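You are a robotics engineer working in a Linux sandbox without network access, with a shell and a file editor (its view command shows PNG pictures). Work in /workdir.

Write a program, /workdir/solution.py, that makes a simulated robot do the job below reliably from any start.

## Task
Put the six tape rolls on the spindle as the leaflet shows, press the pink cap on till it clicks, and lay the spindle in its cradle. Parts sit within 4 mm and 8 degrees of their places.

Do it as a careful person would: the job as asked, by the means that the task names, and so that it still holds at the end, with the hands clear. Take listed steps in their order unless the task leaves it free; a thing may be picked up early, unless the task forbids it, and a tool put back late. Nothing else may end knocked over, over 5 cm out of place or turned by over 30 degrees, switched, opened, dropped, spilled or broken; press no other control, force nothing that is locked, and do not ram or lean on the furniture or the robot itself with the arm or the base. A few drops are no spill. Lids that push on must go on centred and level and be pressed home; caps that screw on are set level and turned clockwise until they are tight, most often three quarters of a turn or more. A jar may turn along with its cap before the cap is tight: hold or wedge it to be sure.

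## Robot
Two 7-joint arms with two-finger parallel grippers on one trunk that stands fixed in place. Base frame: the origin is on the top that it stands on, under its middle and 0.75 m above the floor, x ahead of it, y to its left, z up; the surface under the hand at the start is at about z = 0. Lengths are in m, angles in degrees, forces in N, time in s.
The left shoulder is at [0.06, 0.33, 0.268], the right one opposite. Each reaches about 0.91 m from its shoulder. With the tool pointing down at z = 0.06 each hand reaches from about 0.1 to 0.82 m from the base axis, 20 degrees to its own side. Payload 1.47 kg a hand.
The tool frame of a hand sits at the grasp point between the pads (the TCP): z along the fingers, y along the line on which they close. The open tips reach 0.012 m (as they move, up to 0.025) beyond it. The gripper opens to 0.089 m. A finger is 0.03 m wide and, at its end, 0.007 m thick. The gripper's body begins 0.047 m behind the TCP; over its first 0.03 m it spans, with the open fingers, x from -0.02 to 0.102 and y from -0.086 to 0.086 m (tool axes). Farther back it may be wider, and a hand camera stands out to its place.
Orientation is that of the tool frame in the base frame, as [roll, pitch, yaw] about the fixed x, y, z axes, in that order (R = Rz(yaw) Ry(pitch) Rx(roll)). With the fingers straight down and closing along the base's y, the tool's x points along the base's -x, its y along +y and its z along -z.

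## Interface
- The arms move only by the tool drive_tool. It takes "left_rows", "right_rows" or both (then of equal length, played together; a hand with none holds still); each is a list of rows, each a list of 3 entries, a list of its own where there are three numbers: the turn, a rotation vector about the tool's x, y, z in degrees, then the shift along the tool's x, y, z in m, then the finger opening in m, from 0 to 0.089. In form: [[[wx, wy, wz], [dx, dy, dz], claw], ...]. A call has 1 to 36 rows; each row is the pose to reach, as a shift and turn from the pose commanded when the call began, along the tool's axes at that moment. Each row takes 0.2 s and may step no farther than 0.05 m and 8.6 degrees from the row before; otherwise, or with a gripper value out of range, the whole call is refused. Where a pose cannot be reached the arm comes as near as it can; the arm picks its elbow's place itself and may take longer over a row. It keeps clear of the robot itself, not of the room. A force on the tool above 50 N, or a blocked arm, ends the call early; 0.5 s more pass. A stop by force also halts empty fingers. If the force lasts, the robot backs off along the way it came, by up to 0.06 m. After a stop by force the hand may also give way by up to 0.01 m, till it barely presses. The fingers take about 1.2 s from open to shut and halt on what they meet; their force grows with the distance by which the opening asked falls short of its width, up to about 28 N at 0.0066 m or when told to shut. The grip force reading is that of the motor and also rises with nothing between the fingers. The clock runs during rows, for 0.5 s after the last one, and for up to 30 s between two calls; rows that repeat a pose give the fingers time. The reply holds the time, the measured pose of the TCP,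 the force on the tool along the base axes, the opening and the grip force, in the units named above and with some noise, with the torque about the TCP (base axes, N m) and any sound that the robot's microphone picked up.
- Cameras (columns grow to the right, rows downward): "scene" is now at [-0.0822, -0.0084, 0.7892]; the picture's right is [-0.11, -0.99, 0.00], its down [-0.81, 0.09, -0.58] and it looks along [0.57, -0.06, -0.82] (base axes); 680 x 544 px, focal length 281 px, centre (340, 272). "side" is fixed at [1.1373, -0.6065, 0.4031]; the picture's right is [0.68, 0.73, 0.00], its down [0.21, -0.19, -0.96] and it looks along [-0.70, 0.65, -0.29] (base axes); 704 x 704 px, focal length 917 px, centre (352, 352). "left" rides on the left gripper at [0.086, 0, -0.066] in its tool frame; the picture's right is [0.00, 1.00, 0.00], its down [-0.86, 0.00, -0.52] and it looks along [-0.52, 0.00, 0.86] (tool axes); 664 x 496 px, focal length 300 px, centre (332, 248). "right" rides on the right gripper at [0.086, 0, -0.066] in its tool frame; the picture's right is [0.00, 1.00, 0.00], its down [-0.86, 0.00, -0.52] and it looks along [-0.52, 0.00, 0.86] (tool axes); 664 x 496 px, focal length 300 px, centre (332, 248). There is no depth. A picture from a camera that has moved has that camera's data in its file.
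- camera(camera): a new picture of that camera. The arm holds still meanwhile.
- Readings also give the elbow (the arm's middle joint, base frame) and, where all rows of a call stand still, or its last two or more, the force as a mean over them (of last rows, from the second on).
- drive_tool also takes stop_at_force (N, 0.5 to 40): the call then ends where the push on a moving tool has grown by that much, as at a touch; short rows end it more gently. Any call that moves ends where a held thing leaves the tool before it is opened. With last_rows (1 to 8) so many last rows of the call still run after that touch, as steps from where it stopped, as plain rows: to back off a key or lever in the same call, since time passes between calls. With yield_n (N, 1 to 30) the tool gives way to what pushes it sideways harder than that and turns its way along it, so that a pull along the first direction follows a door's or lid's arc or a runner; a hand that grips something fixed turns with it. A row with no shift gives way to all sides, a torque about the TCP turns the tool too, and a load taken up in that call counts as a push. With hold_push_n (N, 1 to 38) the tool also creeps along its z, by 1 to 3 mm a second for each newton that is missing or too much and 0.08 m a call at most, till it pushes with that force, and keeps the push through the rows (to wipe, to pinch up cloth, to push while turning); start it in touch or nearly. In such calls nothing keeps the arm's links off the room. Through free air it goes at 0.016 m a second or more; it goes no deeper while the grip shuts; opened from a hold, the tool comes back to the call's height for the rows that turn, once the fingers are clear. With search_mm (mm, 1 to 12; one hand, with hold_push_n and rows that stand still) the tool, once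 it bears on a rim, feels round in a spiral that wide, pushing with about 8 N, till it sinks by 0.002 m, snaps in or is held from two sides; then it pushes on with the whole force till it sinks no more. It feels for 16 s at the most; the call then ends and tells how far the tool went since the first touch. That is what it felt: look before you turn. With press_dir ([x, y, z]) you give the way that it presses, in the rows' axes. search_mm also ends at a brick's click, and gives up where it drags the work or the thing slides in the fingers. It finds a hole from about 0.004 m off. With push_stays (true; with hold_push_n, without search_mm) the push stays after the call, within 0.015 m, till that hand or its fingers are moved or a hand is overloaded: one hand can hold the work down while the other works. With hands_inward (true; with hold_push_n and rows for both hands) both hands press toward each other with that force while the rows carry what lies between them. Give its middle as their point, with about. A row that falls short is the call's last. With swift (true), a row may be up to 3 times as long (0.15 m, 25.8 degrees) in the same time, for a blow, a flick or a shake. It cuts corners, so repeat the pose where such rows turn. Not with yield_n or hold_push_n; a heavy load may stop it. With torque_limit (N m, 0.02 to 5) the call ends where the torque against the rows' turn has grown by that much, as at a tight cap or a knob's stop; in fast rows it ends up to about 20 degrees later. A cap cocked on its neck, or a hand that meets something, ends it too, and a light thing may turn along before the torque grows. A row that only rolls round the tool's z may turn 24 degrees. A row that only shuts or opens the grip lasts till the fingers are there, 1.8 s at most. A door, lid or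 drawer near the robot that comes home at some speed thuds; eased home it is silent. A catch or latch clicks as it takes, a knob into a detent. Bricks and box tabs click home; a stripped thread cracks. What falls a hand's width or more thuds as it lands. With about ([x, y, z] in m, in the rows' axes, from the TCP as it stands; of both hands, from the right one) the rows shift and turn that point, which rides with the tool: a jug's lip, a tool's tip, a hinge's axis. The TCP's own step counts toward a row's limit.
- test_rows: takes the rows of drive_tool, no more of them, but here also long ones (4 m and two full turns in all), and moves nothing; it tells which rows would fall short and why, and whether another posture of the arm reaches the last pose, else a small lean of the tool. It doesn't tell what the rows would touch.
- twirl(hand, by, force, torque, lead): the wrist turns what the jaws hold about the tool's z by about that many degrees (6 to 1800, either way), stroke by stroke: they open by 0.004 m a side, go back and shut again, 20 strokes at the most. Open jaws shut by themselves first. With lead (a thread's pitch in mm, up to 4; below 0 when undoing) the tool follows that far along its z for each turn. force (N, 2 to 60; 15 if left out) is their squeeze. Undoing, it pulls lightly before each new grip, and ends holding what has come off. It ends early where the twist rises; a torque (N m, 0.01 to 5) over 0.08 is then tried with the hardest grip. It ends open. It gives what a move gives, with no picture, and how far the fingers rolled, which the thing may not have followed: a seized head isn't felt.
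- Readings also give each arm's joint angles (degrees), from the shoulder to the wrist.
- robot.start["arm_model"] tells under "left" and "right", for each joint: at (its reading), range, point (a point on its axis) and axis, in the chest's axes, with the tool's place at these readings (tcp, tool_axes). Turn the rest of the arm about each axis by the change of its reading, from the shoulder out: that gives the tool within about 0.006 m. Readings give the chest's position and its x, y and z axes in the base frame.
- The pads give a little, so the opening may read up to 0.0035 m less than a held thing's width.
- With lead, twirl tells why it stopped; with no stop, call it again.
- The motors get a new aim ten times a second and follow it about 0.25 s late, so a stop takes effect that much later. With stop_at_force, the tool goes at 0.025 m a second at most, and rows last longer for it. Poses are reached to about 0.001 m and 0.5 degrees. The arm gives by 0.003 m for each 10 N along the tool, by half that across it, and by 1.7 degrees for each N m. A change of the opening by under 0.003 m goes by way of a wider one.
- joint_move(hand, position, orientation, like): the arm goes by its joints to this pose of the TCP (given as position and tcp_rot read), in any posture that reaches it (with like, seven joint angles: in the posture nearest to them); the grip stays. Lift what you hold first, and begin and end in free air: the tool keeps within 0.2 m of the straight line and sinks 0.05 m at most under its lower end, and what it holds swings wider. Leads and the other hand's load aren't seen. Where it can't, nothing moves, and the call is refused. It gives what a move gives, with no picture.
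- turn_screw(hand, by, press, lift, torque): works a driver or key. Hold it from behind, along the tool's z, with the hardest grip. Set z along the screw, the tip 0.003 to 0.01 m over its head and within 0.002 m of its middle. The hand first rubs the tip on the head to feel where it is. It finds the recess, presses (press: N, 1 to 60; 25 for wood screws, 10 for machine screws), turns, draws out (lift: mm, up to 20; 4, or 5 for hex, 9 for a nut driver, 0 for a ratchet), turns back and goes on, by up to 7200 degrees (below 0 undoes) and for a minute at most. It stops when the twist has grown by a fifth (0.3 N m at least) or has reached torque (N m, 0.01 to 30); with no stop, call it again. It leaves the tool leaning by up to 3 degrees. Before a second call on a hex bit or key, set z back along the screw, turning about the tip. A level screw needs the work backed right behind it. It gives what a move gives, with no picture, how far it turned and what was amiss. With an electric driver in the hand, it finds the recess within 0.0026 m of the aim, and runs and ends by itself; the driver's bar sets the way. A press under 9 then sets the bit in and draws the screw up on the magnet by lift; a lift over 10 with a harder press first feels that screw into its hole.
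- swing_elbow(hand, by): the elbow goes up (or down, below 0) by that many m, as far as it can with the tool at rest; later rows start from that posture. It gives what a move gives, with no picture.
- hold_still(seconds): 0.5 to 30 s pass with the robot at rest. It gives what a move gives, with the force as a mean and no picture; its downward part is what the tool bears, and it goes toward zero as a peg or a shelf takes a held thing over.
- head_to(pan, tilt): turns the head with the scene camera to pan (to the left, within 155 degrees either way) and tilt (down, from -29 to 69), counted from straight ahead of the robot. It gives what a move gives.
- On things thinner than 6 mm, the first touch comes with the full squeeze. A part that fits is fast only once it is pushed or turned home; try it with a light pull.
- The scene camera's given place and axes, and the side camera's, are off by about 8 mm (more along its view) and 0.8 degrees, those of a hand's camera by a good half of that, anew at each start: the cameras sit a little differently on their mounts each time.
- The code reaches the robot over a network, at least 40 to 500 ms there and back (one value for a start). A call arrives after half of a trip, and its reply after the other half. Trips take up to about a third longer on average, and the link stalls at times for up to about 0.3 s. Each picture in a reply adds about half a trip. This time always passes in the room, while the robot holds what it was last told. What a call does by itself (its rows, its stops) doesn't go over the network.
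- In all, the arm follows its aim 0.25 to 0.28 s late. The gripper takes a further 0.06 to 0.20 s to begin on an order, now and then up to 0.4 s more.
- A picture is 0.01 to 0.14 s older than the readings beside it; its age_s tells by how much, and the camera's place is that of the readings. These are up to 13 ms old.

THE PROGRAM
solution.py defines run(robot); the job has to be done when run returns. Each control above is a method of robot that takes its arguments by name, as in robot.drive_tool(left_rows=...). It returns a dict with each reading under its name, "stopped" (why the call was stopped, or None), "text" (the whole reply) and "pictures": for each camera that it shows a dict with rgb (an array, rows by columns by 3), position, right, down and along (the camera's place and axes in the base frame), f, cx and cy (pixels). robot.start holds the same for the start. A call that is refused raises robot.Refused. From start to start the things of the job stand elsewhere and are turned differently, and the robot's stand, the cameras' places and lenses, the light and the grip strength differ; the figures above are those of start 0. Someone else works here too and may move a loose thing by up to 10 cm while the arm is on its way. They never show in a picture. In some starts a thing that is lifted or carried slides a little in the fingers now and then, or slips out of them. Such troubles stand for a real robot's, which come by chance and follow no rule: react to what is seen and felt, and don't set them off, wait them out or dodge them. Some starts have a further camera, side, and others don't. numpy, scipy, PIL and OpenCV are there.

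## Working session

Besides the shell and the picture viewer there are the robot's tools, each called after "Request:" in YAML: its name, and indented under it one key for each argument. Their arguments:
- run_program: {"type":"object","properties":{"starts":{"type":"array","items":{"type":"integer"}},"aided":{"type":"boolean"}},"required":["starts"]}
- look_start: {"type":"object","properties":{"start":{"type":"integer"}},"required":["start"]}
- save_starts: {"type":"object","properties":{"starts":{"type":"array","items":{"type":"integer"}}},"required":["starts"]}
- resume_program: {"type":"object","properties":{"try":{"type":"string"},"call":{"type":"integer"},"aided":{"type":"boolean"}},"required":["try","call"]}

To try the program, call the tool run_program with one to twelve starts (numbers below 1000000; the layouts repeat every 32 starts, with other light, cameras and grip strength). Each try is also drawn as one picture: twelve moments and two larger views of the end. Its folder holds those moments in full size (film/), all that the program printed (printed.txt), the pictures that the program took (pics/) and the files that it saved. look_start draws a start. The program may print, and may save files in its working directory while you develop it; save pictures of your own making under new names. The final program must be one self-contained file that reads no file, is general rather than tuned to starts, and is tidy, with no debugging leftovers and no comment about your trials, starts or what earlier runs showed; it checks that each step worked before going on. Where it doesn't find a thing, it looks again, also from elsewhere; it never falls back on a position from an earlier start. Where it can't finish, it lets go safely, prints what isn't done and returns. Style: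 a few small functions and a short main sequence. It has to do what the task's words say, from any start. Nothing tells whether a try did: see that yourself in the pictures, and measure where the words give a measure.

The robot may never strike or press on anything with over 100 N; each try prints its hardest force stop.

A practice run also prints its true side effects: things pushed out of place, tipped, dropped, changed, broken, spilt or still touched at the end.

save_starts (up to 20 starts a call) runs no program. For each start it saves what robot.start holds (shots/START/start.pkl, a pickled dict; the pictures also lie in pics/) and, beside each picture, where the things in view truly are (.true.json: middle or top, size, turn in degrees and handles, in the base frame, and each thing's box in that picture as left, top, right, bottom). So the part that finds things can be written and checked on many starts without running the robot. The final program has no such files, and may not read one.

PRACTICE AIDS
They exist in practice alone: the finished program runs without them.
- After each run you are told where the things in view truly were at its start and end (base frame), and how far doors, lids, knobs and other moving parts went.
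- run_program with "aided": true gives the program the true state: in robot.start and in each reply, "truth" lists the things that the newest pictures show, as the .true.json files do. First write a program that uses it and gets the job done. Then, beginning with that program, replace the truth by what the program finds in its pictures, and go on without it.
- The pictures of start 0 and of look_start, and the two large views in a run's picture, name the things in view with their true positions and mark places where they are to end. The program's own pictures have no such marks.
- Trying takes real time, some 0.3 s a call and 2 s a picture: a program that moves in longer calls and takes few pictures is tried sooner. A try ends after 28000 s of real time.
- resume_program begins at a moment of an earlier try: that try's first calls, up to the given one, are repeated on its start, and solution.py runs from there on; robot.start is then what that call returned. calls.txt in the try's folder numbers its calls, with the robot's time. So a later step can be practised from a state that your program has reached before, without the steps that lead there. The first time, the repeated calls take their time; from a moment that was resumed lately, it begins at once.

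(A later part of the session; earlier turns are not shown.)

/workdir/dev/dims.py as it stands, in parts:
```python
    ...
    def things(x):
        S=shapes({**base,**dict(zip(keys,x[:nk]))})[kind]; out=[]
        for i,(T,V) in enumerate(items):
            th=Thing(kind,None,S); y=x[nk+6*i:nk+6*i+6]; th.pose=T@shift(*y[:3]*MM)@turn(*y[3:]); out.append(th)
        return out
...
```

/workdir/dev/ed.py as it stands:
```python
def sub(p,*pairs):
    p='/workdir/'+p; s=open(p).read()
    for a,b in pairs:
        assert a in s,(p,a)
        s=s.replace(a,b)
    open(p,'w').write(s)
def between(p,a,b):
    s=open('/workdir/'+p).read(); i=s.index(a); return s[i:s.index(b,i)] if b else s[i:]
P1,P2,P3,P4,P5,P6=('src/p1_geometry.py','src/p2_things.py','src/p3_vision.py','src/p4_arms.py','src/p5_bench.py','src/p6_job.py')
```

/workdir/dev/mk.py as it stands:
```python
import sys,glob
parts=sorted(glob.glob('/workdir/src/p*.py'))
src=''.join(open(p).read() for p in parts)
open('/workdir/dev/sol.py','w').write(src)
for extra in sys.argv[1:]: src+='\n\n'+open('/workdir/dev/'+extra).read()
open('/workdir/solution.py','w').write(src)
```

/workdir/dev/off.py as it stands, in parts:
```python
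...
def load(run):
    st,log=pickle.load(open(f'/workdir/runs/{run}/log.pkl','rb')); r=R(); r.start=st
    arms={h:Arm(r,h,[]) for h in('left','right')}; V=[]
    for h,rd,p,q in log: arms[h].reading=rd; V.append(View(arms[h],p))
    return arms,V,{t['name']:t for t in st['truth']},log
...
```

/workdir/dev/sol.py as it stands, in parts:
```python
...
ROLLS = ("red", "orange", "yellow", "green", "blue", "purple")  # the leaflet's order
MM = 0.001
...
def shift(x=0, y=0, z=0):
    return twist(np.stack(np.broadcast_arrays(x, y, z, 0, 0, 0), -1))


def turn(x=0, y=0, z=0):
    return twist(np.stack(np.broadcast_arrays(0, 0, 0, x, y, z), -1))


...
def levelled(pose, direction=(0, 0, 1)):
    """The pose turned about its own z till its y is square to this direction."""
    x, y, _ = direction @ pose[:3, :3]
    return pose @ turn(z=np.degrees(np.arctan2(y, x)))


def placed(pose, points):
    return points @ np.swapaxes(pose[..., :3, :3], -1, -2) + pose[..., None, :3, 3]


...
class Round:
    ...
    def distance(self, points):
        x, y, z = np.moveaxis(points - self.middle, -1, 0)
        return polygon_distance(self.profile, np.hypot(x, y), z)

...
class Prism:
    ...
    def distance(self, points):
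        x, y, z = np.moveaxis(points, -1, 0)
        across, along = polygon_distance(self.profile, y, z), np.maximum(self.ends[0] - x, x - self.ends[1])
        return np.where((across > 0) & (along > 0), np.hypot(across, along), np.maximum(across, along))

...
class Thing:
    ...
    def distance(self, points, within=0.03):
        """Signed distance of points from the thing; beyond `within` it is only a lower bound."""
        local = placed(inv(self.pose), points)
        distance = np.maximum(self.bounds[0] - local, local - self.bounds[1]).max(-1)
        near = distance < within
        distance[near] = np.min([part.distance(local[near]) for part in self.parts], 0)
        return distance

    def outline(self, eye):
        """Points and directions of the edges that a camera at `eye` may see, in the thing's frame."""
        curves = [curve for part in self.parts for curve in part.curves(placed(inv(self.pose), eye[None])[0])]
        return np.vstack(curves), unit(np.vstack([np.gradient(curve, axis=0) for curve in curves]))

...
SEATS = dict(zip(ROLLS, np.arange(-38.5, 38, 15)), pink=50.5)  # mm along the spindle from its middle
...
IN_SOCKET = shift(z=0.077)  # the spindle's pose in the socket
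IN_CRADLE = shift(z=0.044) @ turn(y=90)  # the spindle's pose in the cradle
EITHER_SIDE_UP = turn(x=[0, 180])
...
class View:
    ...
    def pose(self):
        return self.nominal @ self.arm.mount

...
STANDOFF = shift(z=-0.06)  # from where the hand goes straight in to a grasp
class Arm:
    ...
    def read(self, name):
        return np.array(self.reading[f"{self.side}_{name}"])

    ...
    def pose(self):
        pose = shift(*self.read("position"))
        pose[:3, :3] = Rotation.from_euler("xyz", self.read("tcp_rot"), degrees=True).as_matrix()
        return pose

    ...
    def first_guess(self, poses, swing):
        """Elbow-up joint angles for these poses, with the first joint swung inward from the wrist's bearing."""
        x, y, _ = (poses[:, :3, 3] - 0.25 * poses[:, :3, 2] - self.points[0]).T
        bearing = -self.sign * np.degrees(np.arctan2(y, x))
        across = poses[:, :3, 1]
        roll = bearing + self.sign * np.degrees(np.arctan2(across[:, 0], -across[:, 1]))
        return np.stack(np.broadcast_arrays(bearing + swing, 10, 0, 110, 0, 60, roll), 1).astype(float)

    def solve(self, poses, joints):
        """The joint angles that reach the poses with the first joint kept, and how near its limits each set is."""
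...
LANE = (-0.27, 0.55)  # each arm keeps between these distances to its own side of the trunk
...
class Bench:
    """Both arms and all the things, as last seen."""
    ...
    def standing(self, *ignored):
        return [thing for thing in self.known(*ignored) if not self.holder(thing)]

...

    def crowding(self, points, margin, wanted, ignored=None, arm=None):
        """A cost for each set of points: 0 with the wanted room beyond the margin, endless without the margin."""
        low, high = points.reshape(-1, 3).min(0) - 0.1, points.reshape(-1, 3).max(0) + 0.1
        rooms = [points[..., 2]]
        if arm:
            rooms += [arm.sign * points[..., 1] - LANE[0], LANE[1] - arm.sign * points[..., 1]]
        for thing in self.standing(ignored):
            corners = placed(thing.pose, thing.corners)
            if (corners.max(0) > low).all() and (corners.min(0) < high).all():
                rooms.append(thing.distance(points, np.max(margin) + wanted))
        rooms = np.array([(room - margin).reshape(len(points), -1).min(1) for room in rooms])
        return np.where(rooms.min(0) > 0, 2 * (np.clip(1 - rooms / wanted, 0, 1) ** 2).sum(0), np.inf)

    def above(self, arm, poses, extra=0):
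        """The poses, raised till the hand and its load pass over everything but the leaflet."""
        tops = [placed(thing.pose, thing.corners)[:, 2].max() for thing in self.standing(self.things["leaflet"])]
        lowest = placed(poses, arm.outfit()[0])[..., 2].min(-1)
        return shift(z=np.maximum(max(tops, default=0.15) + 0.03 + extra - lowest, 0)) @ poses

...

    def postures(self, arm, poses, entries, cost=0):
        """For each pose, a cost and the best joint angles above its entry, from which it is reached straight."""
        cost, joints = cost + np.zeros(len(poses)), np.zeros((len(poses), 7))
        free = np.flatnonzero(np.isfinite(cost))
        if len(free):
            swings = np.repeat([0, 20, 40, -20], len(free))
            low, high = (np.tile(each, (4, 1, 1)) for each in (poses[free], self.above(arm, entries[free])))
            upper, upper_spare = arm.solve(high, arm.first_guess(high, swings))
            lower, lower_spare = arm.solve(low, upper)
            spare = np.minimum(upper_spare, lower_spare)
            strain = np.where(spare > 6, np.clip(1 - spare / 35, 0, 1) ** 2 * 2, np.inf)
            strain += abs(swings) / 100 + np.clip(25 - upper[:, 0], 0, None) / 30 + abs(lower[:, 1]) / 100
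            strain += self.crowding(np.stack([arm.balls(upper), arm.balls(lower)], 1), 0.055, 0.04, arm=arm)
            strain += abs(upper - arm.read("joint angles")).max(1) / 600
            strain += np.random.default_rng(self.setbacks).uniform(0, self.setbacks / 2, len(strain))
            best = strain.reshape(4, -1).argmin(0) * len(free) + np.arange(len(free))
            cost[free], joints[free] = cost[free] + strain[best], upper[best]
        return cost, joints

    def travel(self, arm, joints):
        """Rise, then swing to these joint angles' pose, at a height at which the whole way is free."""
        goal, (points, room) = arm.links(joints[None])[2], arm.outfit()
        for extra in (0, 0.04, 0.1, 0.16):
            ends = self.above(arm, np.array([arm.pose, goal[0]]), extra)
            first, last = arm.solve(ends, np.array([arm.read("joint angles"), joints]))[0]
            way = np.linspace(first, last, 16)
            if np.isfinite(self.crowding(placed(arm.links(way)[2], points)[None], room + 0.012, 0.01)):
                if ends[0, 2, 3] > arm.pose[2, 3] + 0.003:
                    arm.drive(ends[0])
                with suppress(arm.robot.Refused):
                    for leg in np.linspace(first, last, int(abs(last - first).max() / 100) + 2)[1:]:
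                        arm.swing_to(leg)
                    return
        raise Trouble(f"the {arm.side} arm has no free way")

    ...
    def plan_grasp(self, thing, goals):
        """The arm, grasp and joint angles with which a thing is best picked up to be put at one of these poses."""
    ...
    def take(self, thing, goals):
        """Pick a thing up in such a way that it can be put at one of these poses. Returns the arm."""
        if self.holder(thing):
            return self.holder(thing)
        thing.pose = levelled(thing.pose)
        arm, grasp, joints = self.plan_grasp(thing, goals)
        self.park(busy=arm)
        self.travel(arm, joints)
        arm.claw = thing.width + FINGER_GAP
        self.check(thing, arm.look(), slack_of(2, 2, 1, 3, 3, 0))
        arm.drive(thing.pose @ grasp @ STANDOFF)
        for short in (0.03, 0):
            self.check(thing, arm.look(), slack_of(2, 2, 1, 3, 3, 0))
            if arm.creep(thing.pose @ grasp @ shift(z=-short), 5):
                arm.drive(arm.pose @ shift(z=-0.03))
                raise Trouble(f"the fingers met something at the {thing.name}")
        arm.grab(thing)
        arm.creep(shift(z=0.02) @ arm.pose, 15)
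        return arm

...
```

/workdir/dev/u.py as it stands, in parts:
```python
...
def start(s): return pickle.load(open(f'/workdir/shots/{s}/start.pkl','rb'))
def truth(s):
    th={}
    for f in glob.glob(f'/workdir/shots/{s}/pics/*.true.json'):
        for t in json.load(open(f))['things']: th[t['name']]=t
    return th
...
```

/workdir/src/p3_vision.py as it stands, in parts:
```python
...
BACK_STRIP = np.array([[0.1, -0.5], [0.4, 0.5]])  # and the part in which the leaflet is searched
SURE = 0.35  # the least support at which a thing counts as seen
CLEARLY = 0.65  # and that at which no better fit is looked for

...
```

```bash
cd /workdir/dev; cat > t.py <<'E'
from ed import *
sub(P3,("SURE = 0.35","SURE = 0.42"),("CLEARLY = 0.65","CLEARLY = 0.6"))
sub(P5,(between(P5,"    def postures(","    def travel("),'''    def postures(self, arm, poses, entries, cost=0):
        """For each pose, a cost and the best joint angles above its entry, from which it is reached straight."""
        cost, joints = cost + np.zeros(len(poses)), np.zeros((len(poses), 7))
        free = np.flatnonzero(np.isfinite(cost))
        if len(free):
            swings = np.repeat([0, 20, 40, -20], len(free))
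            low, high = (np.tile(each, (4, 1, 1)) for each in (poses[free], self.above(arm, entries[free])))
            upper, upper_spare = arm.solve(high, arm.first_guess(high, swings))
            back, back_spare = arm.solve(low @ STANDOFF, upper)
            lower, lower_spare = arm.solve(low, back)
            spare = np.min([upper_spare, back_spare, lower_spare], 0)
            strain = np.where(spare > 6, np.clip(1 - spare / 35, 0, 1) ** 2 * 2, np.inf)
            strain += abs(swings) / 100 + np.clip(25 - upper[:, 0], 0, None) / 30 + abs(lower[:, 1]) / 100
            strain += self.crowding(np.stack([*map(arm.balls, (upper, back, lower))], 1), 0.055, 0.04, arm=arm)
            strain += abs(upper - arm.read("joint angles")).max(1) / 600
            strain += np.random.default_rng(self.setbacks).uniform(0, self.setbacks / 2, len(strain))
            best = strain.reshape(4, -1).argmin(0) * len(free) + np.arange(len(free))
            cost[free], joints[free] = cost[free] + strain[best], upper[best]
        return cost, joints

'''),
('''        thing.pose = levelled(thing.pose)
''','''        thing.pose = levelled(self.resting(thing))
'''),
('''    def crowding(self''','''    def resting(self, thing):
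        """The thing's pose, raised by as much as it seems to sink into the mat or the table."""
        edges = placed(thing.pose, thing.outline(np.zeros(3))[0])
        return shift(z=-min(self["mat"].distance(edges).min(), edges[:, 2].min(), 0)) @ thing.pose

    def crowding(self'''))
E
python3 t.py; python3 mk.py hooks.py; cat off.py | head -60
```

```text
from sol import *
from u import montage
import pickle,time,sys
np.set_printoptions(suppress=True,linewidth=200,precision=1)
class R: pass
NAMES={'spindle':'tape spindle','cradle':'wooden cradle','pink':'end cap','mat':'tape board','leaflet':'rack leaflet',**{c:c+' tape roll' for c in ROLLS}}
def load(run):
    st,log=pickle.load(open(f'/workdir/runs/{run}/log.pkl','rb')); r=R(); r.start=st
    arms={h:Arm(r,h,[]) for h in('left','right')}; V=[]
    for h,rd,p,q in log: arms[h].reading=rd; V.append(View(arms[h],p))
    return arms,V,{t['name']:t for t in st['truth']},log
def overlay(th,v,others=(),size=400):
    P,n=v.contour(th,others); uv=v.project(placed(th.pose,P)); c=v.project(placed(th.pose,th.corners)); half=min(330,np.ptp(c,axis=0).max()*.6); c=c.mean(0); k=size/2/half
    M=np.array([[k,0,(half-c[0])*k],[0,k,(half-c[1])*k]]); m=cv2.warpAffine(v.image,M,(size,size),flags=cv2.INTER_CUBIC).clip(0,255).astype(np.uint8)
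    for p in uv: cv2.circle(m,tuple(np.round(M@[*p,1]).astype(int)),1,(0,255,0),-1)
    return m
def err(k,th,T):
    t=T[NAMES[k]]; c=placed(th.pose,np.array([[0,0,.028] if k=='cradle' else [0,.0965,.133] if k=='leaflet' else [0,0,.012] if k=='mat' else [0,0,0]]))[0]
    return (c-t['centre'])*1e3,np.degrees(np.arccos(min(1,th.pose[2,2])))-t['tilt'],(np.degrees(np.arctan2(th.pose[1,0],th.pose[0,0]))-t['yaw']+90)%180-90
def calib(run,show=True):
    arms,V,T,log=load(run); things=catalogue()
    calibrate(list(arms.values()),V,things['mat'])
    if show: print(run,[np.r_[a.mount[:3,3]*1e3,turn_of(a.mount)] for a in arms.values()],'mat err',err('mat',things['mat'],T)[0])
    return arms,V,T,things
if __name__=='__main__':
    for s in sys.argv[1:]:
        arms,V,T,things=calib('008_start'+s); ims=[]
        for k,th in reversed(things.items()):
            if k in('mat','rack','socket'): continue
            t=time.time(); f=find(th,V,things['leaflet']) if k!='leaflet' else [0,(find_leaflet(th,V),)]
            if th.pose is None: print('  ',k,'NOT FOUND',[round(x[0],2) for x in f[1:]]); continue
            e=err(k,th,T); e0=err('mat',things['mat'],T)[0]*[1,1,0]; bad=abs(e[0]-e0).max()>(5 if k=='leaflet' else 1.5) or abs(e[1])>3 or len(f)>2; bad and print('  ',k,e[0],'tilt %.0f yaw %.0f'%e[1:],[round(float(x[0]),2) for x in f[1:]],'%.1fs'%(time.time()-t))
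            ims.append(overlay(th,min(V,key=lambda v:norm((v.pose-th.pose)[:3,3])/(1e-3+v.at(v.open,placed(th.pose,th.corners)).mean()))))
        montage(ims,5,'/workdir/pics/m.png')
```

```bash
cd /workdir/dev; cat > t.py <<'E'
from u import *
import itertools
np.set_printoptions(suppress=True,linewidth=200,precision=3)
rows=[]
for s in range(22):
    T=truth(s); m=np.array(T['tape board']['centre']); P={k.split()[0] if 'roll' in k else k.split()[-1]:np.array(t['centre']) for k,t in T.items() if k not in('tape board','rack leaflet') and ('roll' in k or k in('end cap','tape spindle','wooden cradle'))}
    sock=m[:2]+[-.06,0]
    rings=[k for k in P if k not in('cradle','spindle')]
    d=lambda a,b: np.linalg.norm(a[:2]-b[:2])
    print(s,'mat',m[:2],T['tape board']['yaw'],'leaf',np.array(T['rack leaflet']['centre'][:2]),'ring-ring %.3f'%min(d(P[a],P[b]) for a,b in itertools.combinations(rings,2)),'ring-cradle %.3f'%min(d(P[a],P['cradle']) for a in rings),'ring-spindle %.3f'%min(d(P[a],P['spindle']) for a in rings),'ring-socket %.3f'%min(d(P[a],sock) for a in rings),'cradle-socket %.3f'%d(P['cradle'],sock),'cradle-spindle %.3f'%d(P['cradle'],P['spindle']),'sp-sock %.3f'%d(P['spindle'],sock),'x',min(p[0] for p in P.values()),max(p[0] for p in P.values()),'y',min(p[1] for p in P.values()),max(p[1] for p in P.values()),'sptilt',T['tape spindle']['tilt'])
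E
python3 t.py | cut -c1-250
```

```text
0 mat [ 0.45 -0.04] 90.0 leaf [ 0.18  -0.045] ring-ring 0.117 ring-cradle 0.123 ring-spindle 0.132 ring-socket 0.102 cradle-socket 0.152 cradle-spindle 0.164 sp-sock 0.117 x 0.333 0.618 y -0.311 0.229 sptilt 94
1 mat [0.45 0.01] 90.0 leaf [0.173 0.031] ring-ring 0.075 ring-cradle 0.159 ring-spindle 0.144 ring-socket 0.083 cradle-socket 0.168 cradle-spindle 0.326 sp-sock 0.220 x 0.27 0.587 y -0.236 0.283 sptilt 41
2 mat [ 0.45 -0.04] 90.0 leaf [ 0.175 -0.04 ] ring-ring 0.110 ring-cradle 0.091 ring-spindle 0.230 ring-socket 0.066 cradle-socket 0.155 cradle-spindle 0.232 sp-sock 0.314 x 0.324 0.586 y -0.285 0.251 sptilt 0
3 mat [0.45 0.06] 90.0 leaf [ 0.196 -0.065] ring-ring 0.080 ring-cradle 0.177 ring-spindle 0.090 ring-socket 0.103 cradle-socket 0.271 cradle-spindle 0.313 sp-sock 0.147 x 0.349 0.616 y -0.141 0.331 sptilt 0
4 mat [ 0.45 -0.04] 90.0 leaf [ 0.175 -0.04 ] ring-ring 0.086 ring-cradle 0.131 ring-spindle 0.083 ring-socket 0.100 cradle-socket 0.078 cradle-spindle 0.283 sp-sock 0.279 x 0.309 0.602 y -0.316 0.171 sptilt 0
5 mat [0.45 0.06] 90.0 leaf [0.182 0.037] ring-ring 0.100 ring-cradle 0.158 ring-spindle 0.098 ring-socket 0.071 cradle-socket 0.199 cradle-spindle 0.249 sp-sock 0.061 x 0.34 0.591 y -0.195 0.302 sptilt 0
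6 mat [0.45 0.06] 90.0 leaf [0.175 0.06 ] ring-ring 0.099 ring-cradle 0.176 ring-spindle 0.090 ring-socket 0.049 cradle-socket 0.257 cradle-spindle 0.467 sp-sock 0.212 x 0.317 0.577 y -0.291 0.281 sptilt 0
7 mat [ 0.45 -0.04] 90.0 leaf [ 0.186 -0.039] ring-ring 0.091 ring-cradle 0.088 ring-spindle 0.119 ring-socket 0.086 cradle-socket 0.138 cradle-spindle 0.165 sp-sock 0.202 x 0.349 0.613 y -0.271 0.255 sptilt 0
8 mat [0.45 0.06] 90.0 leaf [ 0.176 -0.019] ring-ring 0.075 ring-cradle 0.129 ring-spindle 0.115 ring-socket 0.041 cradle-socket 0.170 cradle-spindle 0.207 sp-sock 0.319 x 0.397 0.601 y -0.244 0.329 sptilt 0
9 mat [ 0.45 -0.04] 90.0 leaf [ 0.175 -0.04 ] ring-ring 0.086 ring-cradle 0.117 ring-spindle 0.081 ring-socket 0.075 cradle-socket 0.095 cradle-spindle 0.199 sp-sock 0.269 x 0.315 0.596 y -0.209 0.252 sptilt 0
10 mat [0.45 0.06] 90.0 leaf [0.175 0.06 ] ring-ring 0.077 ring-cradle 0.118 ring-spindle 0.090 ring-socket 0.100 cradle-socket 0.110 cradle-spindle 0.260 sp-sock 0.202 x 0.316 0.606 y -0.162 0.247 sptilt 0
11 mat [0.45 0.06] 90.0 leaf [0.187 0.03 ] ring-ring 0.078 ring-cradle 0.107 ring-spindle 0.112 ring-socket 0.068 cradle-socket 0.216 cradle-spindle 0.252 sp-sock 0.044 x 0.346 0.611 y -0.184 0.296 sptilt 0
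12 mat [ 0.45 -0.04] 90.0 leaf [0.175 0.033] ring-ring 0.079 ring-cradle 0.080 ring-spindle 0.122 ring-socket 0.101 cradle-socket 0.126 cradle-spindle 0.151 sp-sock 0.173 x 0.315 0.63 y -0.25 0.134 sptilt 0
13 mat [ 0.45 -0.04] 90.0 leaf [ 0.175 -0.04 ] ring-ring 0.069 ring-cradle 0.115 ring-spindle 0.110 ring-socket 0.112 cradle-socket 0.179 cradle-spindle 0.180 sp-sock 0.039 x 0.314 0.566 y -0.242 0.219 sptilt 0
14 mat [ 0.45 -0.09] 90.0 leaf [ 0.179 -0.009] ring-ring 0.081 ring-cradle 0.111 ring-spindle 0.085 ring-socket 0.117 cradle-socket 0.104 cradle-spindle 0.255 sp-sock 0.331 x 0.37 0.627 y -0.415 0.066 sptilt 0
15 mat [ 0.45 -0.04] 90.0 leaf [ 0.172 -0.014] ring-ring 0.100 ring-cradle 0.101 ring-spindle 0.123 ring-socket 0.079 cradle-socket 0.088 cradle-spindle 0.165 sp-sock 0.077 x 0.322 0.591 y -0.333 0.172 sptilt 0
16 mat [0.45 0.06] 90.0 leaf [0.175 0.06 ] ring-ring 0.094 ring-cradle 0.158 ring-spindle 0.071 ring-socket 0.077 cradle-socket 0.206 cradle-spindle 0.144 sp-sock 0.264 x 0.314 0.605 y -0.184 0.328 sptilt 0
17 mat [ 0.45 -0.04] 90.0 leaf [ 0.171 -0.057] ring-ring 0.088 ring-cradle 0.114 ring-spindle 0.087 ring-socket 0.076 cradle-socket 0.096 cradle-spindle 0.267 sp-sock 0.285 x 0.314 0.587 y -0.32 0.306 sptilt 0
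18 mat [ 0.45 -0.04] 90.0 leaf [ 0.175 -0.04 ] ring-ring 0.092 ring-cradle 0.133 ring-spindle 0.081 ring-socket 0.080 cradle-socket 0.137 cradle-spindle 0.264 sp-sock 0.142 x 0.311 0.569 y -0.264 0.198 sptilt 0
19 mat [ 0.45 -0.04] 90.0 leaf [ 0.175 -0.04 ] ring-ring 0.100 ring-cradle 0.171 ring-spindle 0.151 ring-socket 0.125 cradle-socket 0.217 cradle-spindle 0.338 sp-sock 0.140 x 0.314 0.608 y -0.278 0.224 sptilt 0
20 mat [ 0.45 -0.04] 90.0 leaf [ 0.186 -0.035] ring-ring 0.130 ring-cradle 0.107 ring-spindle 0.140 ring-socket 0.092 cradle-socket 0.126 cradle-spindle 0.148 sp-sock 0.160 x 0.342 0.611 y -0.248 0.198 sptilt 0
21 mat [ 0.45 -0.04] 90.0 leaf [ 0.173 -0.039] ring-ring 0.095 ring-cradle 0.157 ring-spindle 0.132 ring-socket 0.104 cradle-socket 0.261 cradle-spindle 0.145 sp-sock 0.163 x 0.321 0.609 y -0.315 0.193 sptilt 0
```

```bash
cd /workdir/dev; cat > pl.py <<'E'
# offline planner test on random layouts
import os; os.environ['OMP_NUM_THREADS']=os.environ['OPENBLAS_NUM_THREADS']='1'
from sol import *
import pickle,sys,time
np.set_printoptions(suppress=True,linewidth=200,precision=3)
class R: pass
def bench_of(s=0):
    r=R(); r.start=pickle.load(open(f'/workdir/shots/{s}/start.pkl','rb')); return Bench(r)
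def drop(b,th,x,y,ori):
    th.pose=shift(x,y,0)@ori; th.pose=b.resting(th)
    for _ in range(4): th.pose=b.resting(th)
def gap(b,th):
    e=placed(th.pose,th.outline(np.zeros(3))[0])
    return min(o.distance(e,1).min() for o in b.standing(th,b.things['mat']))
def layout(seed,mingap):
    g=np.random.default_rng(seed); b=bench_of(g.integers(22)); T=b.things; y0=g.choice([-.04,.06,.01,-.09])
    T['mat'].pose=shift(.45,y0,0); T['socket'].pose=T['mat'].pose@shift(x=-.06)
    T['leaflet'].pose=shift(g.uniform(.17,.195)+.0965,y0+g.uniform(-.08,.08),0)@turn(z=90+g.uniform(-4,4))
    for k in('cradle','spindle',*SEATS):
        for _ in range(1000):
            ori=turn(z=g.uniform(0,360))
            if k=='spindle' and g.random()<.4: ori=ori@turn(y=94)
            drop(b,T[k],g.uniform(.3,.63),y0+g.uniform(-.33,.33),ori)
            if gap(b,T[k])>mingap: break
    return b
def step(b,k,base,goals,out):
    th=b[k]; th.pose=levelled(b.resting(th)); g=gap(b,th)
    try:
        arm,grasp,j=b.plan_grasp(th,b[base].pose@goals); out.append((k,arm.side[0]))
    except Trouble as e: print('   FAIL',k,th.pose[:3,3],'tilt %.0f'%np.degrees(np.arccos(th.pose[2,2])),'gap %.3f'%g,{o.name:round(float(o.distance(th.pose[None,:3,3],1)[0]),3) for o in b.standing(th,b.things['mat']) if o.distance(th.pose[None,:3,3],1)[0]<.08},'cradle',b['cradle'].pose[:3,3],'socket',b['socket'].pose[:2,3],flush=True)
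    th.pose=b[base].pose@goals[0]
if __name__=='__main__':
  for seed in range(int(sys.argv[1]),int(sys.argv[2])):
    b=layout(seed,float(sys.argv[3])); t=time.time(); out=[]
    for c in SEATS:
        if norm((b[c].pose-b['socket'].pose)[:2,3])<.06: b[c].pose=shift(.6,.45,.008)
    step(b,'spindle','socket',IN_SOCKET[None],out)
    for c in ROLLS:
        step(b,c,'spindle',shift(z=max(SEATS[c]+1,11)*MM)@EITHER_SIDE_UP,out); b[c].pose=b['spindle'].pose@shift(z=SEATS[c]*MM)
    step(b,'pink','spindle',shift(z=SEATS['pink']*MM)@EITHER_SIDE_UP,out)
    b.things['rack'].pose=b['spindle'].pose
    for k in('spindle',*SEATS): b.things[k].pose=None
    step(b,'rack','cradle',shift(z=-MM)@turn(z=[0,180])@IN_CRADLE,out)
    print(seed,''.join(o[1] for o in out),'%.0fs'%(time.time()-t),flush=True)
E
cp sol.py /tmp/sol_a.py; nohup nice python3 pl.py 0 50 0.012 > pl0.txt 2>&1 &
sleep 100; cat pl0.txt
```

```text
(no output)
```

```bash
cd /workdir/dev; sleep 30; cat pl0.txt; top -bn1 | head -12
```

```text
top - 19:36:27 up  3:14,  0 users,  load average: 1.02, 1.44, 2.74
Tasks: 74 total, 2 running, 72 sleep, 0 d-sleep, 0 stopped, 0 zombie
%Cpu(s):  0.0 us, 50.0 sy,  2.4 ni, 45.2 id,  0.0 wa,  0.0 hi,  0.0 si,  2.4 st 
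MiB Mem :   3991.8 total,   3373.2 free,    417.6 used,    429.0 buff/cache     
MiB Swap:      0.0 total,      0.0 free,      0.0 used.   3574.2 avail Mem 

  PID USER      PR  NI    VIRT    RES    SHR S  %CPU  %MEM     TIME+ COMMAND
 3862 agent     30  10  439296 134552  45968 R 100.0   3.3   2:23.37 python3.13
 3225 root      20   0       0      0      0 I   4.9   0.0   0:10.73 kdamond.0
    1 root      10 -10   67648  12736   9564 S   0.0   0.3   1:07.08 process_a+
    2 root      20   0       0      0      0 S   0.0   0.0   0:00.03 kthreadd
    3 root      20   0       0      0      0 S   0.0   0.0   0:00.00 pool_work+
```

```bash
cd /workdir/dev; pkill -f pl.py; cat > t.py <<'E'
from pl import *
import cProfile,pstats
t=time.time(); b=layout(0,.012); print('layout',time.time()-t)
out=[]
pr=cProfile.Profile(); pr.enable()
step(b,'spindle','socket',IN_SOCKET[None],out)
step(b,'red','spindle',shift(z=11*MM)@EITHER_SIDE_UP,out)
pr.disable(); pstats.Stats(pr).sort_stats('cumtime').print_stats(18)
E
time timeout 500 python3 t.py | cut -c1-150
```

```text
layout 0.29717111587524414
         786964 function calls in 46.033 seconds

   Ordered by: cumulative time
   List reduced from 202 to 18 due to restriction <18>

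   ncalls  tottime  percall  cumtime  percall filename:lineno(function)
        2    0.000    0.000   46.033   23.016 /workdir/dev/pl.py:26(step)
        2    0.001    0.000   46.004   23.002 /workdir/dev/sol.py:804(plan_grasp)
        4    0.003    0.001   36.331    9.083 /workdir/dev/sol.py:744(hand_cost)
       16    0.218    0.014   34.161    2.135 /workdir/dev/sol.py:725(crowding)
      166   19.239    0.116   33.333    0.201 /workdir/dev/sol.py:135(distance)
     4830   12.358    0.003   12.386    0.003 /workdir/dev/sol.py:55(placed)
        8    0.005    0.001    9.672    1.209 /workdir/dev/sol.py:756(postures)
       24    0.797    0.033    8.399    0.350 /workdir/dev/sol.py:570(solve)
     5460    5.862    0.001    5.862    0.001 {method 'reduce' of 'numpy.ufunc' objects}
     1086    0.004    0.000    5.412    0.005 {method 'max' of 'numpy.ndarray' objects}
      624    1.816    0.003    4.910    0.008 /workdir/dev/sol.py:553(links)
     4372    0.038    0.000    1.404    0.000 /workdir/dev/sol.py:41(turn)
      600    0.872    0.001    1.273    0.002 /workdir/dev/sol.py:45(turn_of)
    13135    1.082    0.000    1.174    0.000 /workdir/dev/sol.py:27(twist)
     8763    0.081    0.000    0.736    0.000 /workdir/dev/sol.py:37(shift)


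real	0m47.360s
user	0m20.264s
sys	0m25.916s
```

```bash
cd /workdir/dev; cat > t2.py <<'E'
from ed import *
sub(P5,(between(P5,"    def crowding(","    def above("),'''    def crowding(self, points, margin, wanted, ignored=None, arm=None):
        """A cost for each way (points by stops): 0 with the wanted room beyond the margin, endless without the margin."""
        reach = np.max(margin) + wanted
        x, y, z = np.moveaxis(points, -1, 0)
        low, high = (np.stack([end(x, -1), end(y, -1), end(z, -1)], -1) for end in (np.min, np.max))
        walls = [z, arm.sign * y - LANE[0], LANE[1] - arm.sign * y] if arm else [z]
        rooms = [(wall - margin).min(-1) for wall in walls]
        for thing in self.standing(ignored):
            corners = placed(thing.pose, thing.corners)
            near = ((corners.max(0) + reach > low) & (corners.min(0) - reach < high)).all(-1)
            rooms.append(np.full(near.shape, wanted))
            rooms[-1][near] = (thing.distance(points[near], reach) - margin).min(-1)
        rooms = np.min(rooms, -1)
        return np.where(rooms.min(0) > 0, 2 * (np.clip(1 - rooms / wanted, 0, 1) ** 2).sum(0), np.inf)

'''))
sub(P1,('''        distance = np.maximum(self.bounds[0] - local, local - self.bounds[1]).max(-1)
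''','''        x, y, z = np.moveaxis(np.maximum(self.bounds[0] - local, local - self.bounds[1]), -1, 0)
        distance = np.maximum(np.maximum(x, y), z)
'''))
E
python3 t2.py; python3 mk.py hooks.py; time timeout 500 python3 t.py | cut -c1-150
```

```text
layout 0.277301549911499
         795772 function calls in 19.976 seconds

   Ordered by: cumulative time
   List reduced from 205 to 18 due to restriction <18>

   ncalls  tottime  percall  cumtime  percall filename:lineno(function)
        2    0.000    0.000   19.976    9.988 /workdir/dev/pl.py:26(step)
        2    0.001    0.000   19.953    9.976 /workdir/dev/sol.py:807(plan_grasp)
        8    0.006    0.001   10.123    1.265 /workdir/dev/sol.py:759(postures)
        4    0.008    0.002    9.828    2.457 /workdir/dev/sol.py:747(hand_cost)
       24    0.899    0.037    9.465    0.394 /workdir/dev/sol.py:571(solve)
       16    0.116    0.007    8.216    0.514 /workdir/dev/sol.py:726(crowding)
      206    1.842    0.009    7.875    0.038 /workdir/dev/sol.py:135(distance)
      624    2.167    0.003    5.605    0.009 /workdir/dev/sol.py:554(links)
     4870    5.382    0.001    5.415    0.001 /workdir/dev/sol.py:55(placed)
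      260    3.006    0.012    3.101    0.012 /workdir/dev/sol.py:67(polygon_distance)
      170    0.014    0.000    2.986    0.018 /workdir/dev/sol.py:90(distance)
     4372    0.043    0.000    1.579    0.000 /workdir/dev/sol.py:41(turn)
      600    0.964    0.002    1.422    0.002 /workdir/dev/sol.py:45(turn_of)
    13135    1.205    0.000    1.325    0.000 /workdir/dev/sol.py:27(twist)
     8763    0.096    0.000    0.891    0.000 /workdir/dev/sol.py:37(shift)


real	0m21.573s
user	0m11.314s
sys	0m8.506s
```

```bash
cd /workdir/dev; nohup nice python3 pl.py 0 40 0.012 > pl0.txt 2>&1 & sleep 1
```

```text
(no output)
```

Request:
run_program:
  starts: [9,10,11,12,13,14,15,16,17,18,19,21]
  aided: true

```text
start 9: the program ran to its end; ended at 611 s after 300 calls; force stops 0; side effects: none; picture: runs/014_start9/film.png
truly, at the start (base frame, m): wooden cradle middle [0.48, -0.011, 0.036], turned -84.0 degrees; tape spindle middle [0.553, 0.174, 0.075], turned -155.0 degrees; red tape roll middle [0.593, 0.058, 0.013], turned -161.0 degrees; orange tape roll middle [0.596, -0.028, 0.012], turned -70.0 degrees; yellow tape roll middle [0.367, 0.178, 0.016], turned 176.0 degrees; green tape roll middle [0.317, -0.209, 0.015], turned 28.0 degrees; blue tape roll middle [0.434, -0.16, 0.016], turned -154.0 degrees; purple tape roll middle [0.573, 0.252, 0.008], turned 97.0 degrees; end cap middle [0.315, -0.039, 0.01], turned 46.0 degrees; rack leaflet middle [0.175, -0.04, 0.133], turned 90.0 degrees; tape board middle [0.45, -0.04, 0.012], turned 90.0 degrees
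truly, at the end (base frame, m): wooden cradle middle [0.48, -0.011, 0.036], turned -84.0 degrees; tape spindle middle [0.48, -0.011, 0.052], turned 6.0 degrees; red tape roll middle [0.483, -0.049, 0.051], turned 6.0 degrees; orange tape roll middle [0.482, -0.034, 0.051], turned -173.0 degrees; yellow tape roll middle [0.481, -0.018, 0.051], turned 6.0 degrees; green tape roll middle [0.479, -0.003, 0.051], turned -174.0 degrees; blue tape roll middle [0.477, 0.012, 0.051], turned 6.0 degrees; purple tape roll middle [0.475, 0.027, 0.051], turned -174.0 degrees; end cap middle [0.474, 0.039, 0.052], turned -174.0 degrees; tape board middle [0.45, -0.04, 0.012], turned 90.0 degrees

start 10: the program ran to its end; ended at 578 s after 297 calls; force stops 0; side effects: none; picture: runs/014_start10/film.png
truly, at the start (base frame, m): wooden cradle middle [0.361, -0.046, 0.036], turned 57.0 degrees; tape spindle middle [0.591, 0.075, 0.067], turned 73.0 degrees; red tape roll middle [0.595, 0.247, 0.012], turned -163.0 degrees; orange tape roll middle [0.337, -0.162, 0.016], turned -142.0 degrees; yellow tape roll middle [0.35, 0.244, 0.016], turned -60.0 degrees; green tape roll middle [0.529, -0.013, 0.016], turned -1.0 degrees; blue tape roll middle [0.606, -0.014, 0.008], turned -109.0 degrees; purple tape roll middle [0.469, 0.216, 0.016], turned 146.0 degrees; end cap middle [0.316, 0.128, 0.011], turned 25.0 degrees; rack leaflet middle [0.175, 0.06, 0.133], turned 90.0 degrees; tape board middle [0.45, 0.06, 0.012], turned 90.0 degrees
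truly, at the end (base frame, m): wooden cradle middle [0.361, -0.046, 0.036], turned 57.0 degrees; tape spindle middle [0.361, -0.046, 0.052], turned -33.0 degrees; red tape roll middle [0.382, -0.014, 0.051], turned 147.0 degrees; orange tape roll middle [0.373, -0.026, 0.051], turned 147.0 degrees; yellow tape roll middle [0.365, -0.039, 0.051], turned -33.0 degrees; green tape roll middle [0.357, -0.052, 0.051], turned -33.0 degrees; blue tape roll middle [0.348, -0.065, 0.051], turned -33.0 degrees; purple tape roll middle [0.339, -0.078, 0.051], turned 147.0 degrees; end cap middle [0.333, -0.088, 0.052], turned -33.0 degrees; tape board middle [0.45, 0.06, 0.012], turned 90.0 degrees

start 11: the program ran to its end; ended at 571 s after 297 calls; force stops 0; side effects: none; picture: runs/014_start11/film.png
truly, at the start (base frame, m): wooden cradle middle [0.562, 0.191, 0.035], turned -179.0 degrees; tape spindle middle [0.346, 0.062, 0.075], turned 48.0 degrees; red tape roll middle [0.543, 0.296, 0.016], turned -49.0 degrees; orange tape roll middle [0.499, -0.007, 0.016], turned 19.0 degrees; yellow tape roll middle [0.458, 0.063, 0.016], turned 93.0 degrees; green tape roll middle [0.608, -0.17, 0.008], turned 143.0 degrees; blue tape roll middle [0.47, -0.184, 0.016], turned -165.0 degrees; purple tape roll middle [0.606, 0.028, 0.008], turned -126.0 degrees; end cap middle [0.611, -0.092, 0.004], turned -131.0 degrees; tape board middle [0.45, 0.06, 0.012], turned 90.0 degrees; rack leaflet middle [0.187, 0.03, 0.133], turned 89.0 degrees
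truly, at the end (base frame, m): wooden cradle middle [0.562, 0.191, 0.035], turned -179.0 degrees; tape spindle middle [0.563, 0.191, 0.05], turned -85.0 degrees; red tape roll middle [0.602, 0.191, 0.048], turned -91.0 degrees; orange tape roll middle [0.585, 0.191, 0.049], turned -85.0 degrees; yellow tape roll middle [0.57, 0.191, 0.049], turned 90.0 degrees; green tape roll middle [0.555, 0.191, 0.05], turned 92.0 degrees; blue tape roll middle [0.54, 0.19, 0.05], turned 92.0 degrees; purple tape roll middle [0.525, 0.19, 0.051], turned -97.0 degrees; end cap middle [0.513, 0.19, 0.052], turned 97.0 degrees; tape board middle [0.45, 0.06, 0.012], turned 90.0 degrees

start 12: the program ran to its end; ended at 621 s after 328 calls; force stops 0; side effects: none; picture: runs/014_start12/film.png
truly, at the start (base frame, m): wooden cradle middle [0.516, -0.04, 0.036], turned 90.0 degrees; tape spindle middle [0.481, -0.187, 0.075], turned 46.0 degrees; red tape roll middle [0.609, 0.134, 0.008], turned 15.0 degrees; orange tape roll middle [0.63, 0.058, 0.008], turned 120.0 degrees; yellow tape roll middle [0.595, -0.029, 0.012], turned -91.0 degrees; green tape roll middle [0.593, -0.235, 0.013], turned 101.0 degrees; blue tape roll middle [0.328, -0.25, 0.016], turned -89.0 degrees; purple tape roll middle [0.629, -0.105, 0.008], turned -135.0 degrees; end cap middle [0.315, 0.027, 0.011], turned -100.0 degrees; rack leaflet middle [0.175, 0.033, 0.133], turned 91.0 degrees; tape board middle [0.45, -0.04, 0.012], turned 90.0 degrees
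truly, at the end (base frame, m): wooden cradle middle [0.516, -0.04, 0.036], turned 90.0 degrees; tape spindle middle [0.516, -0.041, 0.052], turned 0.0 degrees; red tape roll middle [0.516, -0.002, 0.051], turned 0.0 degrees; orange tape roll middle [0.516, -0.018, 0.051], turned 180.0 degrees; yellow tape roll middle [0.516, -0.034, 0.051], turned 180.0 degrees; green tape roll middle [0.516, -0.049, 0.051], turned 180.0 degrees; blue tape roll middle [0.516, -0.064, 0.051], turned 0.0 degrees; purple tape roll middle [0.516, -0.079, 0.051], turned 180.0 degrees; end cap middle [0.516, -0.091, 0.052], turned 0.0 degrees; tape board middle [0.45, -0.04, 0.012], turned 90.0 degrees
Setback: the socket is not where it should be.

start 13: the program ran to its end; ended at 697 s after 301 calls; force stops 0; side effects: none; picture: runs/014_start13/film.png
truly, at the start (base frame, m): wooden cradle middle [0.566, -0.071, 0.036], turned -55.0 degrees; tape spindle middle [0.4, -0.002, 0.075], turned -161.0 degrees; red tape roll middle [0.405, 0.219, 0.016], turned 179.0 degrees; orange tape roll middle [0.343, -0.142, 0.016], turned 46.0 degrees; yellow tape roll middle [0.405, 0.15, 0.016], turned 175.0 degrees; green tape roll middle [0.459, -0.242, 0.016], turned 36.0 degrees; blue tape roll middle [0.565, 0.044, 0.016], turned -43.0 degrees; purple tape roll middle [0.459, -0.157, 0.016], turned -90.0 degrees; end cap middle [0.314, 0.066, 0.01], turned 3.0 degrees; rack leaflet middle [0.175, -0.04, 0.133], turned 90.0 degrees; tape board middle [0.45, -0.04, 0.012], turned 90.0 degrees
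truly, at the end (base frame, m): wooden cradle middle [0.566, -0.071, 0.036], turned -55.0 degrees; tape spindle middle [0.566, -0.071, 0.052], turned 35.0 degrees; red tape roll middle [0.588, -0.102, 0.051], turned 36.0 degrees; orange tape roll middle [0.58, -0.089, 0.051], turned -144.0 degrees; yellow tape roll middle [0.57, -0.077, 0.051], turned 36.0 degrees; green tape roll middle [0.562, -0.064, 0.051], turned -144.0 degrees; blue tape roll middle [0.553, -0.051, 0.051], turned -145.0 degrees; purple tape roll middle [0.544, -0.039, 0.051], turned -145.0 degrees; end cap middle [0.537, -0.03, 0.052], turned -145.0 degrees; tape board middle [0.45, -0.04, 0.012], turned 90.0 degrees

start 14: the program ran to its end; ended at 573 s after 299 calls; force stops 0; side effects: none; picture: runs/014_start14/film.png
truly, at the start (base frame, m): wooden cradle middle [0.486, -0.131, 0.036], turned -86.0 degrees; tape spindle middle [0.556, -0.376, 0.067], turned -154.0 degrees; red tape roll middle [0.627, 0.066, 0.008], turned -66.0 degrees; orange tape roll middle [0.464, 0.0, 0.016], turned 121.0 degrees; yellow tape roll middle [0.593, -0.162, 0.013], turned 145.0 degrees; green tape roll middle [0.397, -0.243, 0.016], turned 88.0 degrees; blue tape roll middle [0.48, -0.415, 0.008], turned -4.0 degrees; purple tape roll middle [0.611, -0.017, 0.008], turned -163.0 degrees; end cap middle [0.37, -0.319, 0.012], turned 21.0 degrees; tape board middle [0.45, -0.09, 0.012], turned 90.0 degrees; rack leaflet middle [0.179, -0.009, 0.133], turned 88.0 degrees
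truly, at the end (base frame, m): wooden cradle middle [0.486, -0.131, 0.036], turned -86.0 degrees; tape spindle middle [0.486, -0.131, 0.052], turned -177.0 degrees; red tape roll middle [0.484, -0.093, 0.051], turned -177.0 degrees; orange tape roll middle [0.485, -0.108, 0.051], turned -176.0 degrees; yellow tape roll middle [0.486, -0.124, 0.051], turned -176.0 degrees; green tape roll middle [0.487, -0.14, 0.051], turned 4.0 degrees; blue tape roll middle [0.487, -0.155, 0.051], turned 4.0 degrees; purple tape roll middle [0.489, -0.17, 0.051], turned -176.0 degrees; end cap middle [0.489, -0.181, 0.052], turned 3.0 degrees; tape board middle [0.45, -0.09, 0.012], turned 90.0 degrees

start 15: the program ran to its end; ended at 945 s after 463 calls; force stops 0; side effects: none; picture: runs/014_start15/film.png
truly, at the start (base frame, m): wooden cradle middle [0.466, -0.084, 0.036], turned 89.0 degrees; tape spindle middle [0.322, -0.003, 0.075], turned 166.0 degrees; red tape roll middle [0.348, 0.172, 0.016], turned -36.0 degrees; orange tape roll middle [0.402, -0.298, 0.016], turned -4.0 degrees; yellow tape roll middle [0.503, -0.204, 0.016], turned 40.0 degrees; green tape roll middle [0.329, -0.207, 0.016], turned 154.0 degrees; blue tape roll middle [0.533, -0.333, 0.008], turned -177.0 degrees; purple tape roll middle [0.37, -0.116, 0.016], turned -129.0 degrees; end cap middle [0.591, -0.03, 0.009], turned -134.0 degrees; rack leaflet middle [0.172, -0.014, 0.133], turned 91.0 degrees; tape board middle [0.45, -0.04, 0.012], turned 90.0 degrees
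truly, at the end (base frame, m): wooden cradle middle [0.466, -0.084, 0.036], turned 89.0 degrees; tape spindle middle [0.466, -0.084, 0.052], turned -1.0 degrees; red tape roll middle [0.466, -0.046, 0.051], turned 179.0 degrees; orange tape roll middle [0.466, -0.062, 0.051], turned 179.0 degrees; yellow tape roll middle [0.466, -0.078, 0.051], turned 180.0 degrees; green tape roll middle [0.466, -0.093, 0.051], turned 0.0 degrees; blue tape roll middle [0.466, -0.108, 0.051], turned 0.0 degrees; purple tape roll middle [0.465, -0.123, 0.051], turned -1.0 degrees; end cap middle [0.465, -0.135, 0.052], turned 179.0 degrees; tape board middle [0.45, -0.04, 0.012], turned 90.0 degrees
Setback: the spindle is not where it should be.
Setback: the spindle is not where it should be.
Setback: the spindle is not where it should be.
Setback: the pink cap is not where it should be.

start 16: the program ran to its end; ended at 760 s after 360 calls; force stops 0; side effects: none; picture: runs/014_start16/film.png
truly, at the start (base frame, m): wooden cradle middle [0.596, 0.05, 0.033], turned 97.0 degrees; tape spindle middle [0.605, -0.094, 0.067], turned 68.0 degrees; red tape roll middle [0.351, 0.295, 0.016], turned -179.0 degrees; orange tape roll middle [0.314, -0.016, 0.014], turned 124.0 degrees; yellow tape roll middle [0.586, 0.328, 0.012], turned 88.0 degrees; green tape roll middle [0.594, -0.168, 0.012], turned -58.0 degrees; blue tape roll middle [0.397, -0.184, 0.016], turned -9.0 degrees; purple tape roll middle [0.411, -0.014, 0.016], turned 138.0 degrees; end cap middle [0.534, -0.095, 0.012], turned -163.0 degrees; tape board middle [0.45, 0.06, 0.012], turned 90.0 degrees; rack leaflet middle [0.175, 0.06, 0.133], turned 90.0 degrees
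truly, at the end (base frame, m): wooden cradle middle [0.596, 0.05, 0.033], turned 97.0 degrees; tape spindle middle [0.599, 0.051, 0.048], turned -173.0 degrees; red tape roll middle [0.595, 0.089, 0.047], turned -173.0 degrees; orange tape roll middle [0.597, 0.074, 0.047], turned 9.0 degrees; yellow tape roll middle [0.599, 0.059, 0.047], turned -173.0 degrees; green tape roll middle [0.6, 0.044, 0.047], turned 6.0 degrees; blue tape roll middle [0.602, 0.029, 0.047], turned -173.0 degrees; purple tape roll middle [0.604, 0.013, 0.047], turned -174.0 degrees; end cap middle [0.605, 0.001, 0.048], turned 7.0 degrees; tape board middle [0.45, 0.06, 0.012], turned 90.0 degrees
Setback: the socket is not where it should be.
Setback: the cradle is not where it should be.

start 17: the program ran to its end; ended at 593 s after 299 calls; force stops 0; side effects: none; picture: runs/014_start17/film.png
truly, at the start (base frame, m): wooden cradle middle [0.485, -0.056, 0.036], turned 72.0 degrees; tape spindle middle [0.443, -0.32, 0.067], turned -164.0 degrees; red tape roll middle [0.526, 0.306, 0.008], turned 97.0 degrees; orange tape roll middle [0.352, -0.216, 0.016], turned -40.0 degrees; yellow tape roll middle [0.587, -0.005, 0.014], turned -121.0 degrees; green tape roll middle [0.574, -0.306, 0.013], turned 2.0 degrees; blue tape roll middle [0.347, -0.128, 0.016], turned 51.0 degrees; purple tape roll middle [0.314, -0.042, 0.014], turned -78.0 degrees; end cap middle [0.488, -0.245, 0.012], turned 75.0 degrees; tape board middle [0.45, -0.04, 0.012], turned 90.0 degrees; rack leaflet middle [0.171, -0.057, 0.133], turned 91.0 degrees
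truly, at the end (base frame, m): wooden cradle middle [0.485, -0.056, 0.036], turned 72.0 degrees; tape spindle middle [0.485, -0.056, 0.052], turned -18.0 degrees; red tape roll middle [0.497, -0.02, 0.051], turned -18.0 degrees; orange tape roll middle [0.491, -0.035, 0.051], turned -18.0 degrees; yellow tape roll middle [0.487, -0.05, 0.051], turned -18.0 degrees; green tape roll middle [0.482, -0.064, 0.051], turned 162.0 degrees; blue tape roll middle [0.478, -0.079, 0.051], turned -18.0 degrees; purple tape roll middle [0.473, -0.093, 0.051], turned 162.0 degrees; end cap middle [0.469, -0.104, 0.052], turned 162.0 degrees; tape board middle [0.45, -0.04, 0.012], turned 90.0 degrees

start 18: the program ran to its end; ended at 553 s after 298 calls; force stops 0; side effects: none; picture: runs/014_start18/film.png
truly, at the start (base frame, m): wooden cradle middle [0.492, -0.132, 0.036], turned 156.0 degrees; tape spindle middle [0.367, 0.1, 0.075], turned 124.0 degrees; red tape roll middle [0.567, -0.018, 0.016], turned 29.0 degrees; orange tape roll middle [0.314, -0.147, 0.014], turned 110.0 degrees; yellow tape roll middle [0.569, 0.091, 0.016], turned 54.0 degrees; green tape roll middle [0.473, -0.264, 0.016], turned -16.0 degrees; blue tape roll middle [0.443, 0.071, 0.016], turned 162.0 degrees; purple tape roll middle [0.399, 0.198, 0.016], turned 159.0 degrees; end cap middle [0.311, -0.055, 0.01], turned -10.0 degrees; tape board middle [0.45, -0.04, 0.012], turned 90.0 degrees; rack leaflet middle [0.175, -0.04, 0.133], turned 90.0 degrees
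truly, at the end (base frame, m): wooden cradle middle [0.492, -0.132, 0.036], turned 156.0 degrees; tape spindle middle [0.492, -0.132, 0.052], turned -114.0 degrees; red tape roll middle [0.527, -0.147, 0.051], turned 66.0 degrees; orange tape roll middle [0.514, -0.141, 0.051], turned 66.0 degrees; yellow tape roll middle [0.498, -0.134, 0.051], turned 66.0 degrees; green tape roll middle [0.485, -0.128, 0.051], turned 66.0 degrees; blue tape roll middle [0.471, -0.122, 0.051], turned -114.0 degrees; purple tape roll middle [0.457, -0.116, 0.051], turned -114.0 degrees; end cap middle [0.447, -0.111, 0.052], turned 66.0 degrees; tape board middle [0.45, -0.04, 0.012], turned 90.0 degrees

start 19: the program ran to its end; ended at 561 s after 296 calls; force stops 0; side effects: none; picture: runs/014_start19/film.png
truly, at the start (base frame, m): wooden cradle middle [0.368, 0.176, 0.036], turned -165.0 degrees; tape spindle middle [0.314, -0.158, 0.067], turned 47.0 degrees; red tape roll middle [0.532, 0.224, 0.014], turned -108.0 degrees; orange tape roll middle [0.515, -0.045, 0.016], turned -38.0 degrees; yellow tape roll middle [0.491, -0.149, 0.016], turned 54.0 degrees; green tape roll middle [0.562, -0.278, 0.016], turned -145.0 degrees; blue tape roll middle [0.406, -0.278, 0.016], turned -160.0 degrees; purple tape roll middle [0.596, 0.013, 0.012], turned 13.0 degrees; end cap middle [0.608, 0.128, 0.004], turned -33.0 degrees; tape board middle [0.45, -0.04, 0.012], turned 90.0 degrees; rack leaflet middle [0.175, -0.04, 0.133], turned 90.0 degrees
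truly, at the end (base frame, m): wooden cradle middle [0.369, 0.176, 0.036], turned -164.0 degrees; tape spindle middle [0.37, 0.176, 0.052], turned -74.0 degrees; red tape roll middle [0.333, 0.165, 0.051], turned -74.0 degrees; orange tape roll middle [0.347, 0.17, 0.051], turned 106.0 degrees; yellow tape roll middle [0.363, 0.174, 0.051], turned -74.0 degrees; green tape roll middle [0.378, 0.179, 0.051], turned 106.0 degrees; blue tape roll middle [0.392, 0.182, 0.051], turned 106.0 degrees; purple tape roll middle [0.407, 0.186, 0.051], turned 106.0 degrees; end cap middle [0.418, 0.19, 0.052], turned 106.0 degrees; tape board middle [0.45, -0.04, 0.012], turned 90.0 degrees

start 21: the program ran to its end; ended at 638 s after 294 calls; force stops 0; side effects: none; picture: runs/014_start21/film.png
truly, at the start (base frame, m): wooden cradle middle [0.598, -0.198, 0.033], turned 101.0 degrees; tape spindle middle [0.453, -0.19, 0.075], turned -22.0 degrees; red tape roll middle [0.59, 0.193, 0.013], turned -152.0 degrees; orange tape roll middle [0.321, -0.137, 0.016], turned -74.0 degrees; yellow tape roll middle [0.585, 0.098, 0.014], turned -9.0 degrees; green tape roll middle [0.609, 0.004, 0.008], turned -17.0 degrees; blue tape roll middle [0.494, -0.315, 0.012], turned 107.0 degrees; purple tape roll middle [0.424, 0.058, 0.016], turned 34.0 degrees; end cap middle [0.335, 0.168, 0.012], turned -41.0 degrees; rack leaflet middle [0.173, -0.039, 0.133], turned 92.0 degrees; tape board middle [0.45, -0.04, 0.012], turned 90.0 degrees
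truly, at the end (base frame, m): wooden cradle middle [0.598, -0.198, 0.033], turned 101.0 degrees; tape spindle middle [0.601, -0.198, 0.048], turned 11.0 degrees; red tape roll middle [0.608, -0.235, 0.047], turned -169.0 degrees; orange tape roll middle [0.605, -0.221, 0.047], turned -125.0 degrees; yellow tape roll middle [0.602, -0.205, 0.047], turned 9.0 degrees; green tape roll middle [0.599, -0.189, 0.047], turned 11.0 degrees; blue tape roll middle [0.596, -0.174, 0.048], turned -169.0 degrees; purple tape roll middle [0.593, -0.16, 0.048], turned 12.0 degrees; end cap middle [0.591, -0.148, 0.049], turned -166.0 degrees; tape board middle [0.45, -0.04, 0.012], turned 90.0 degrees
```

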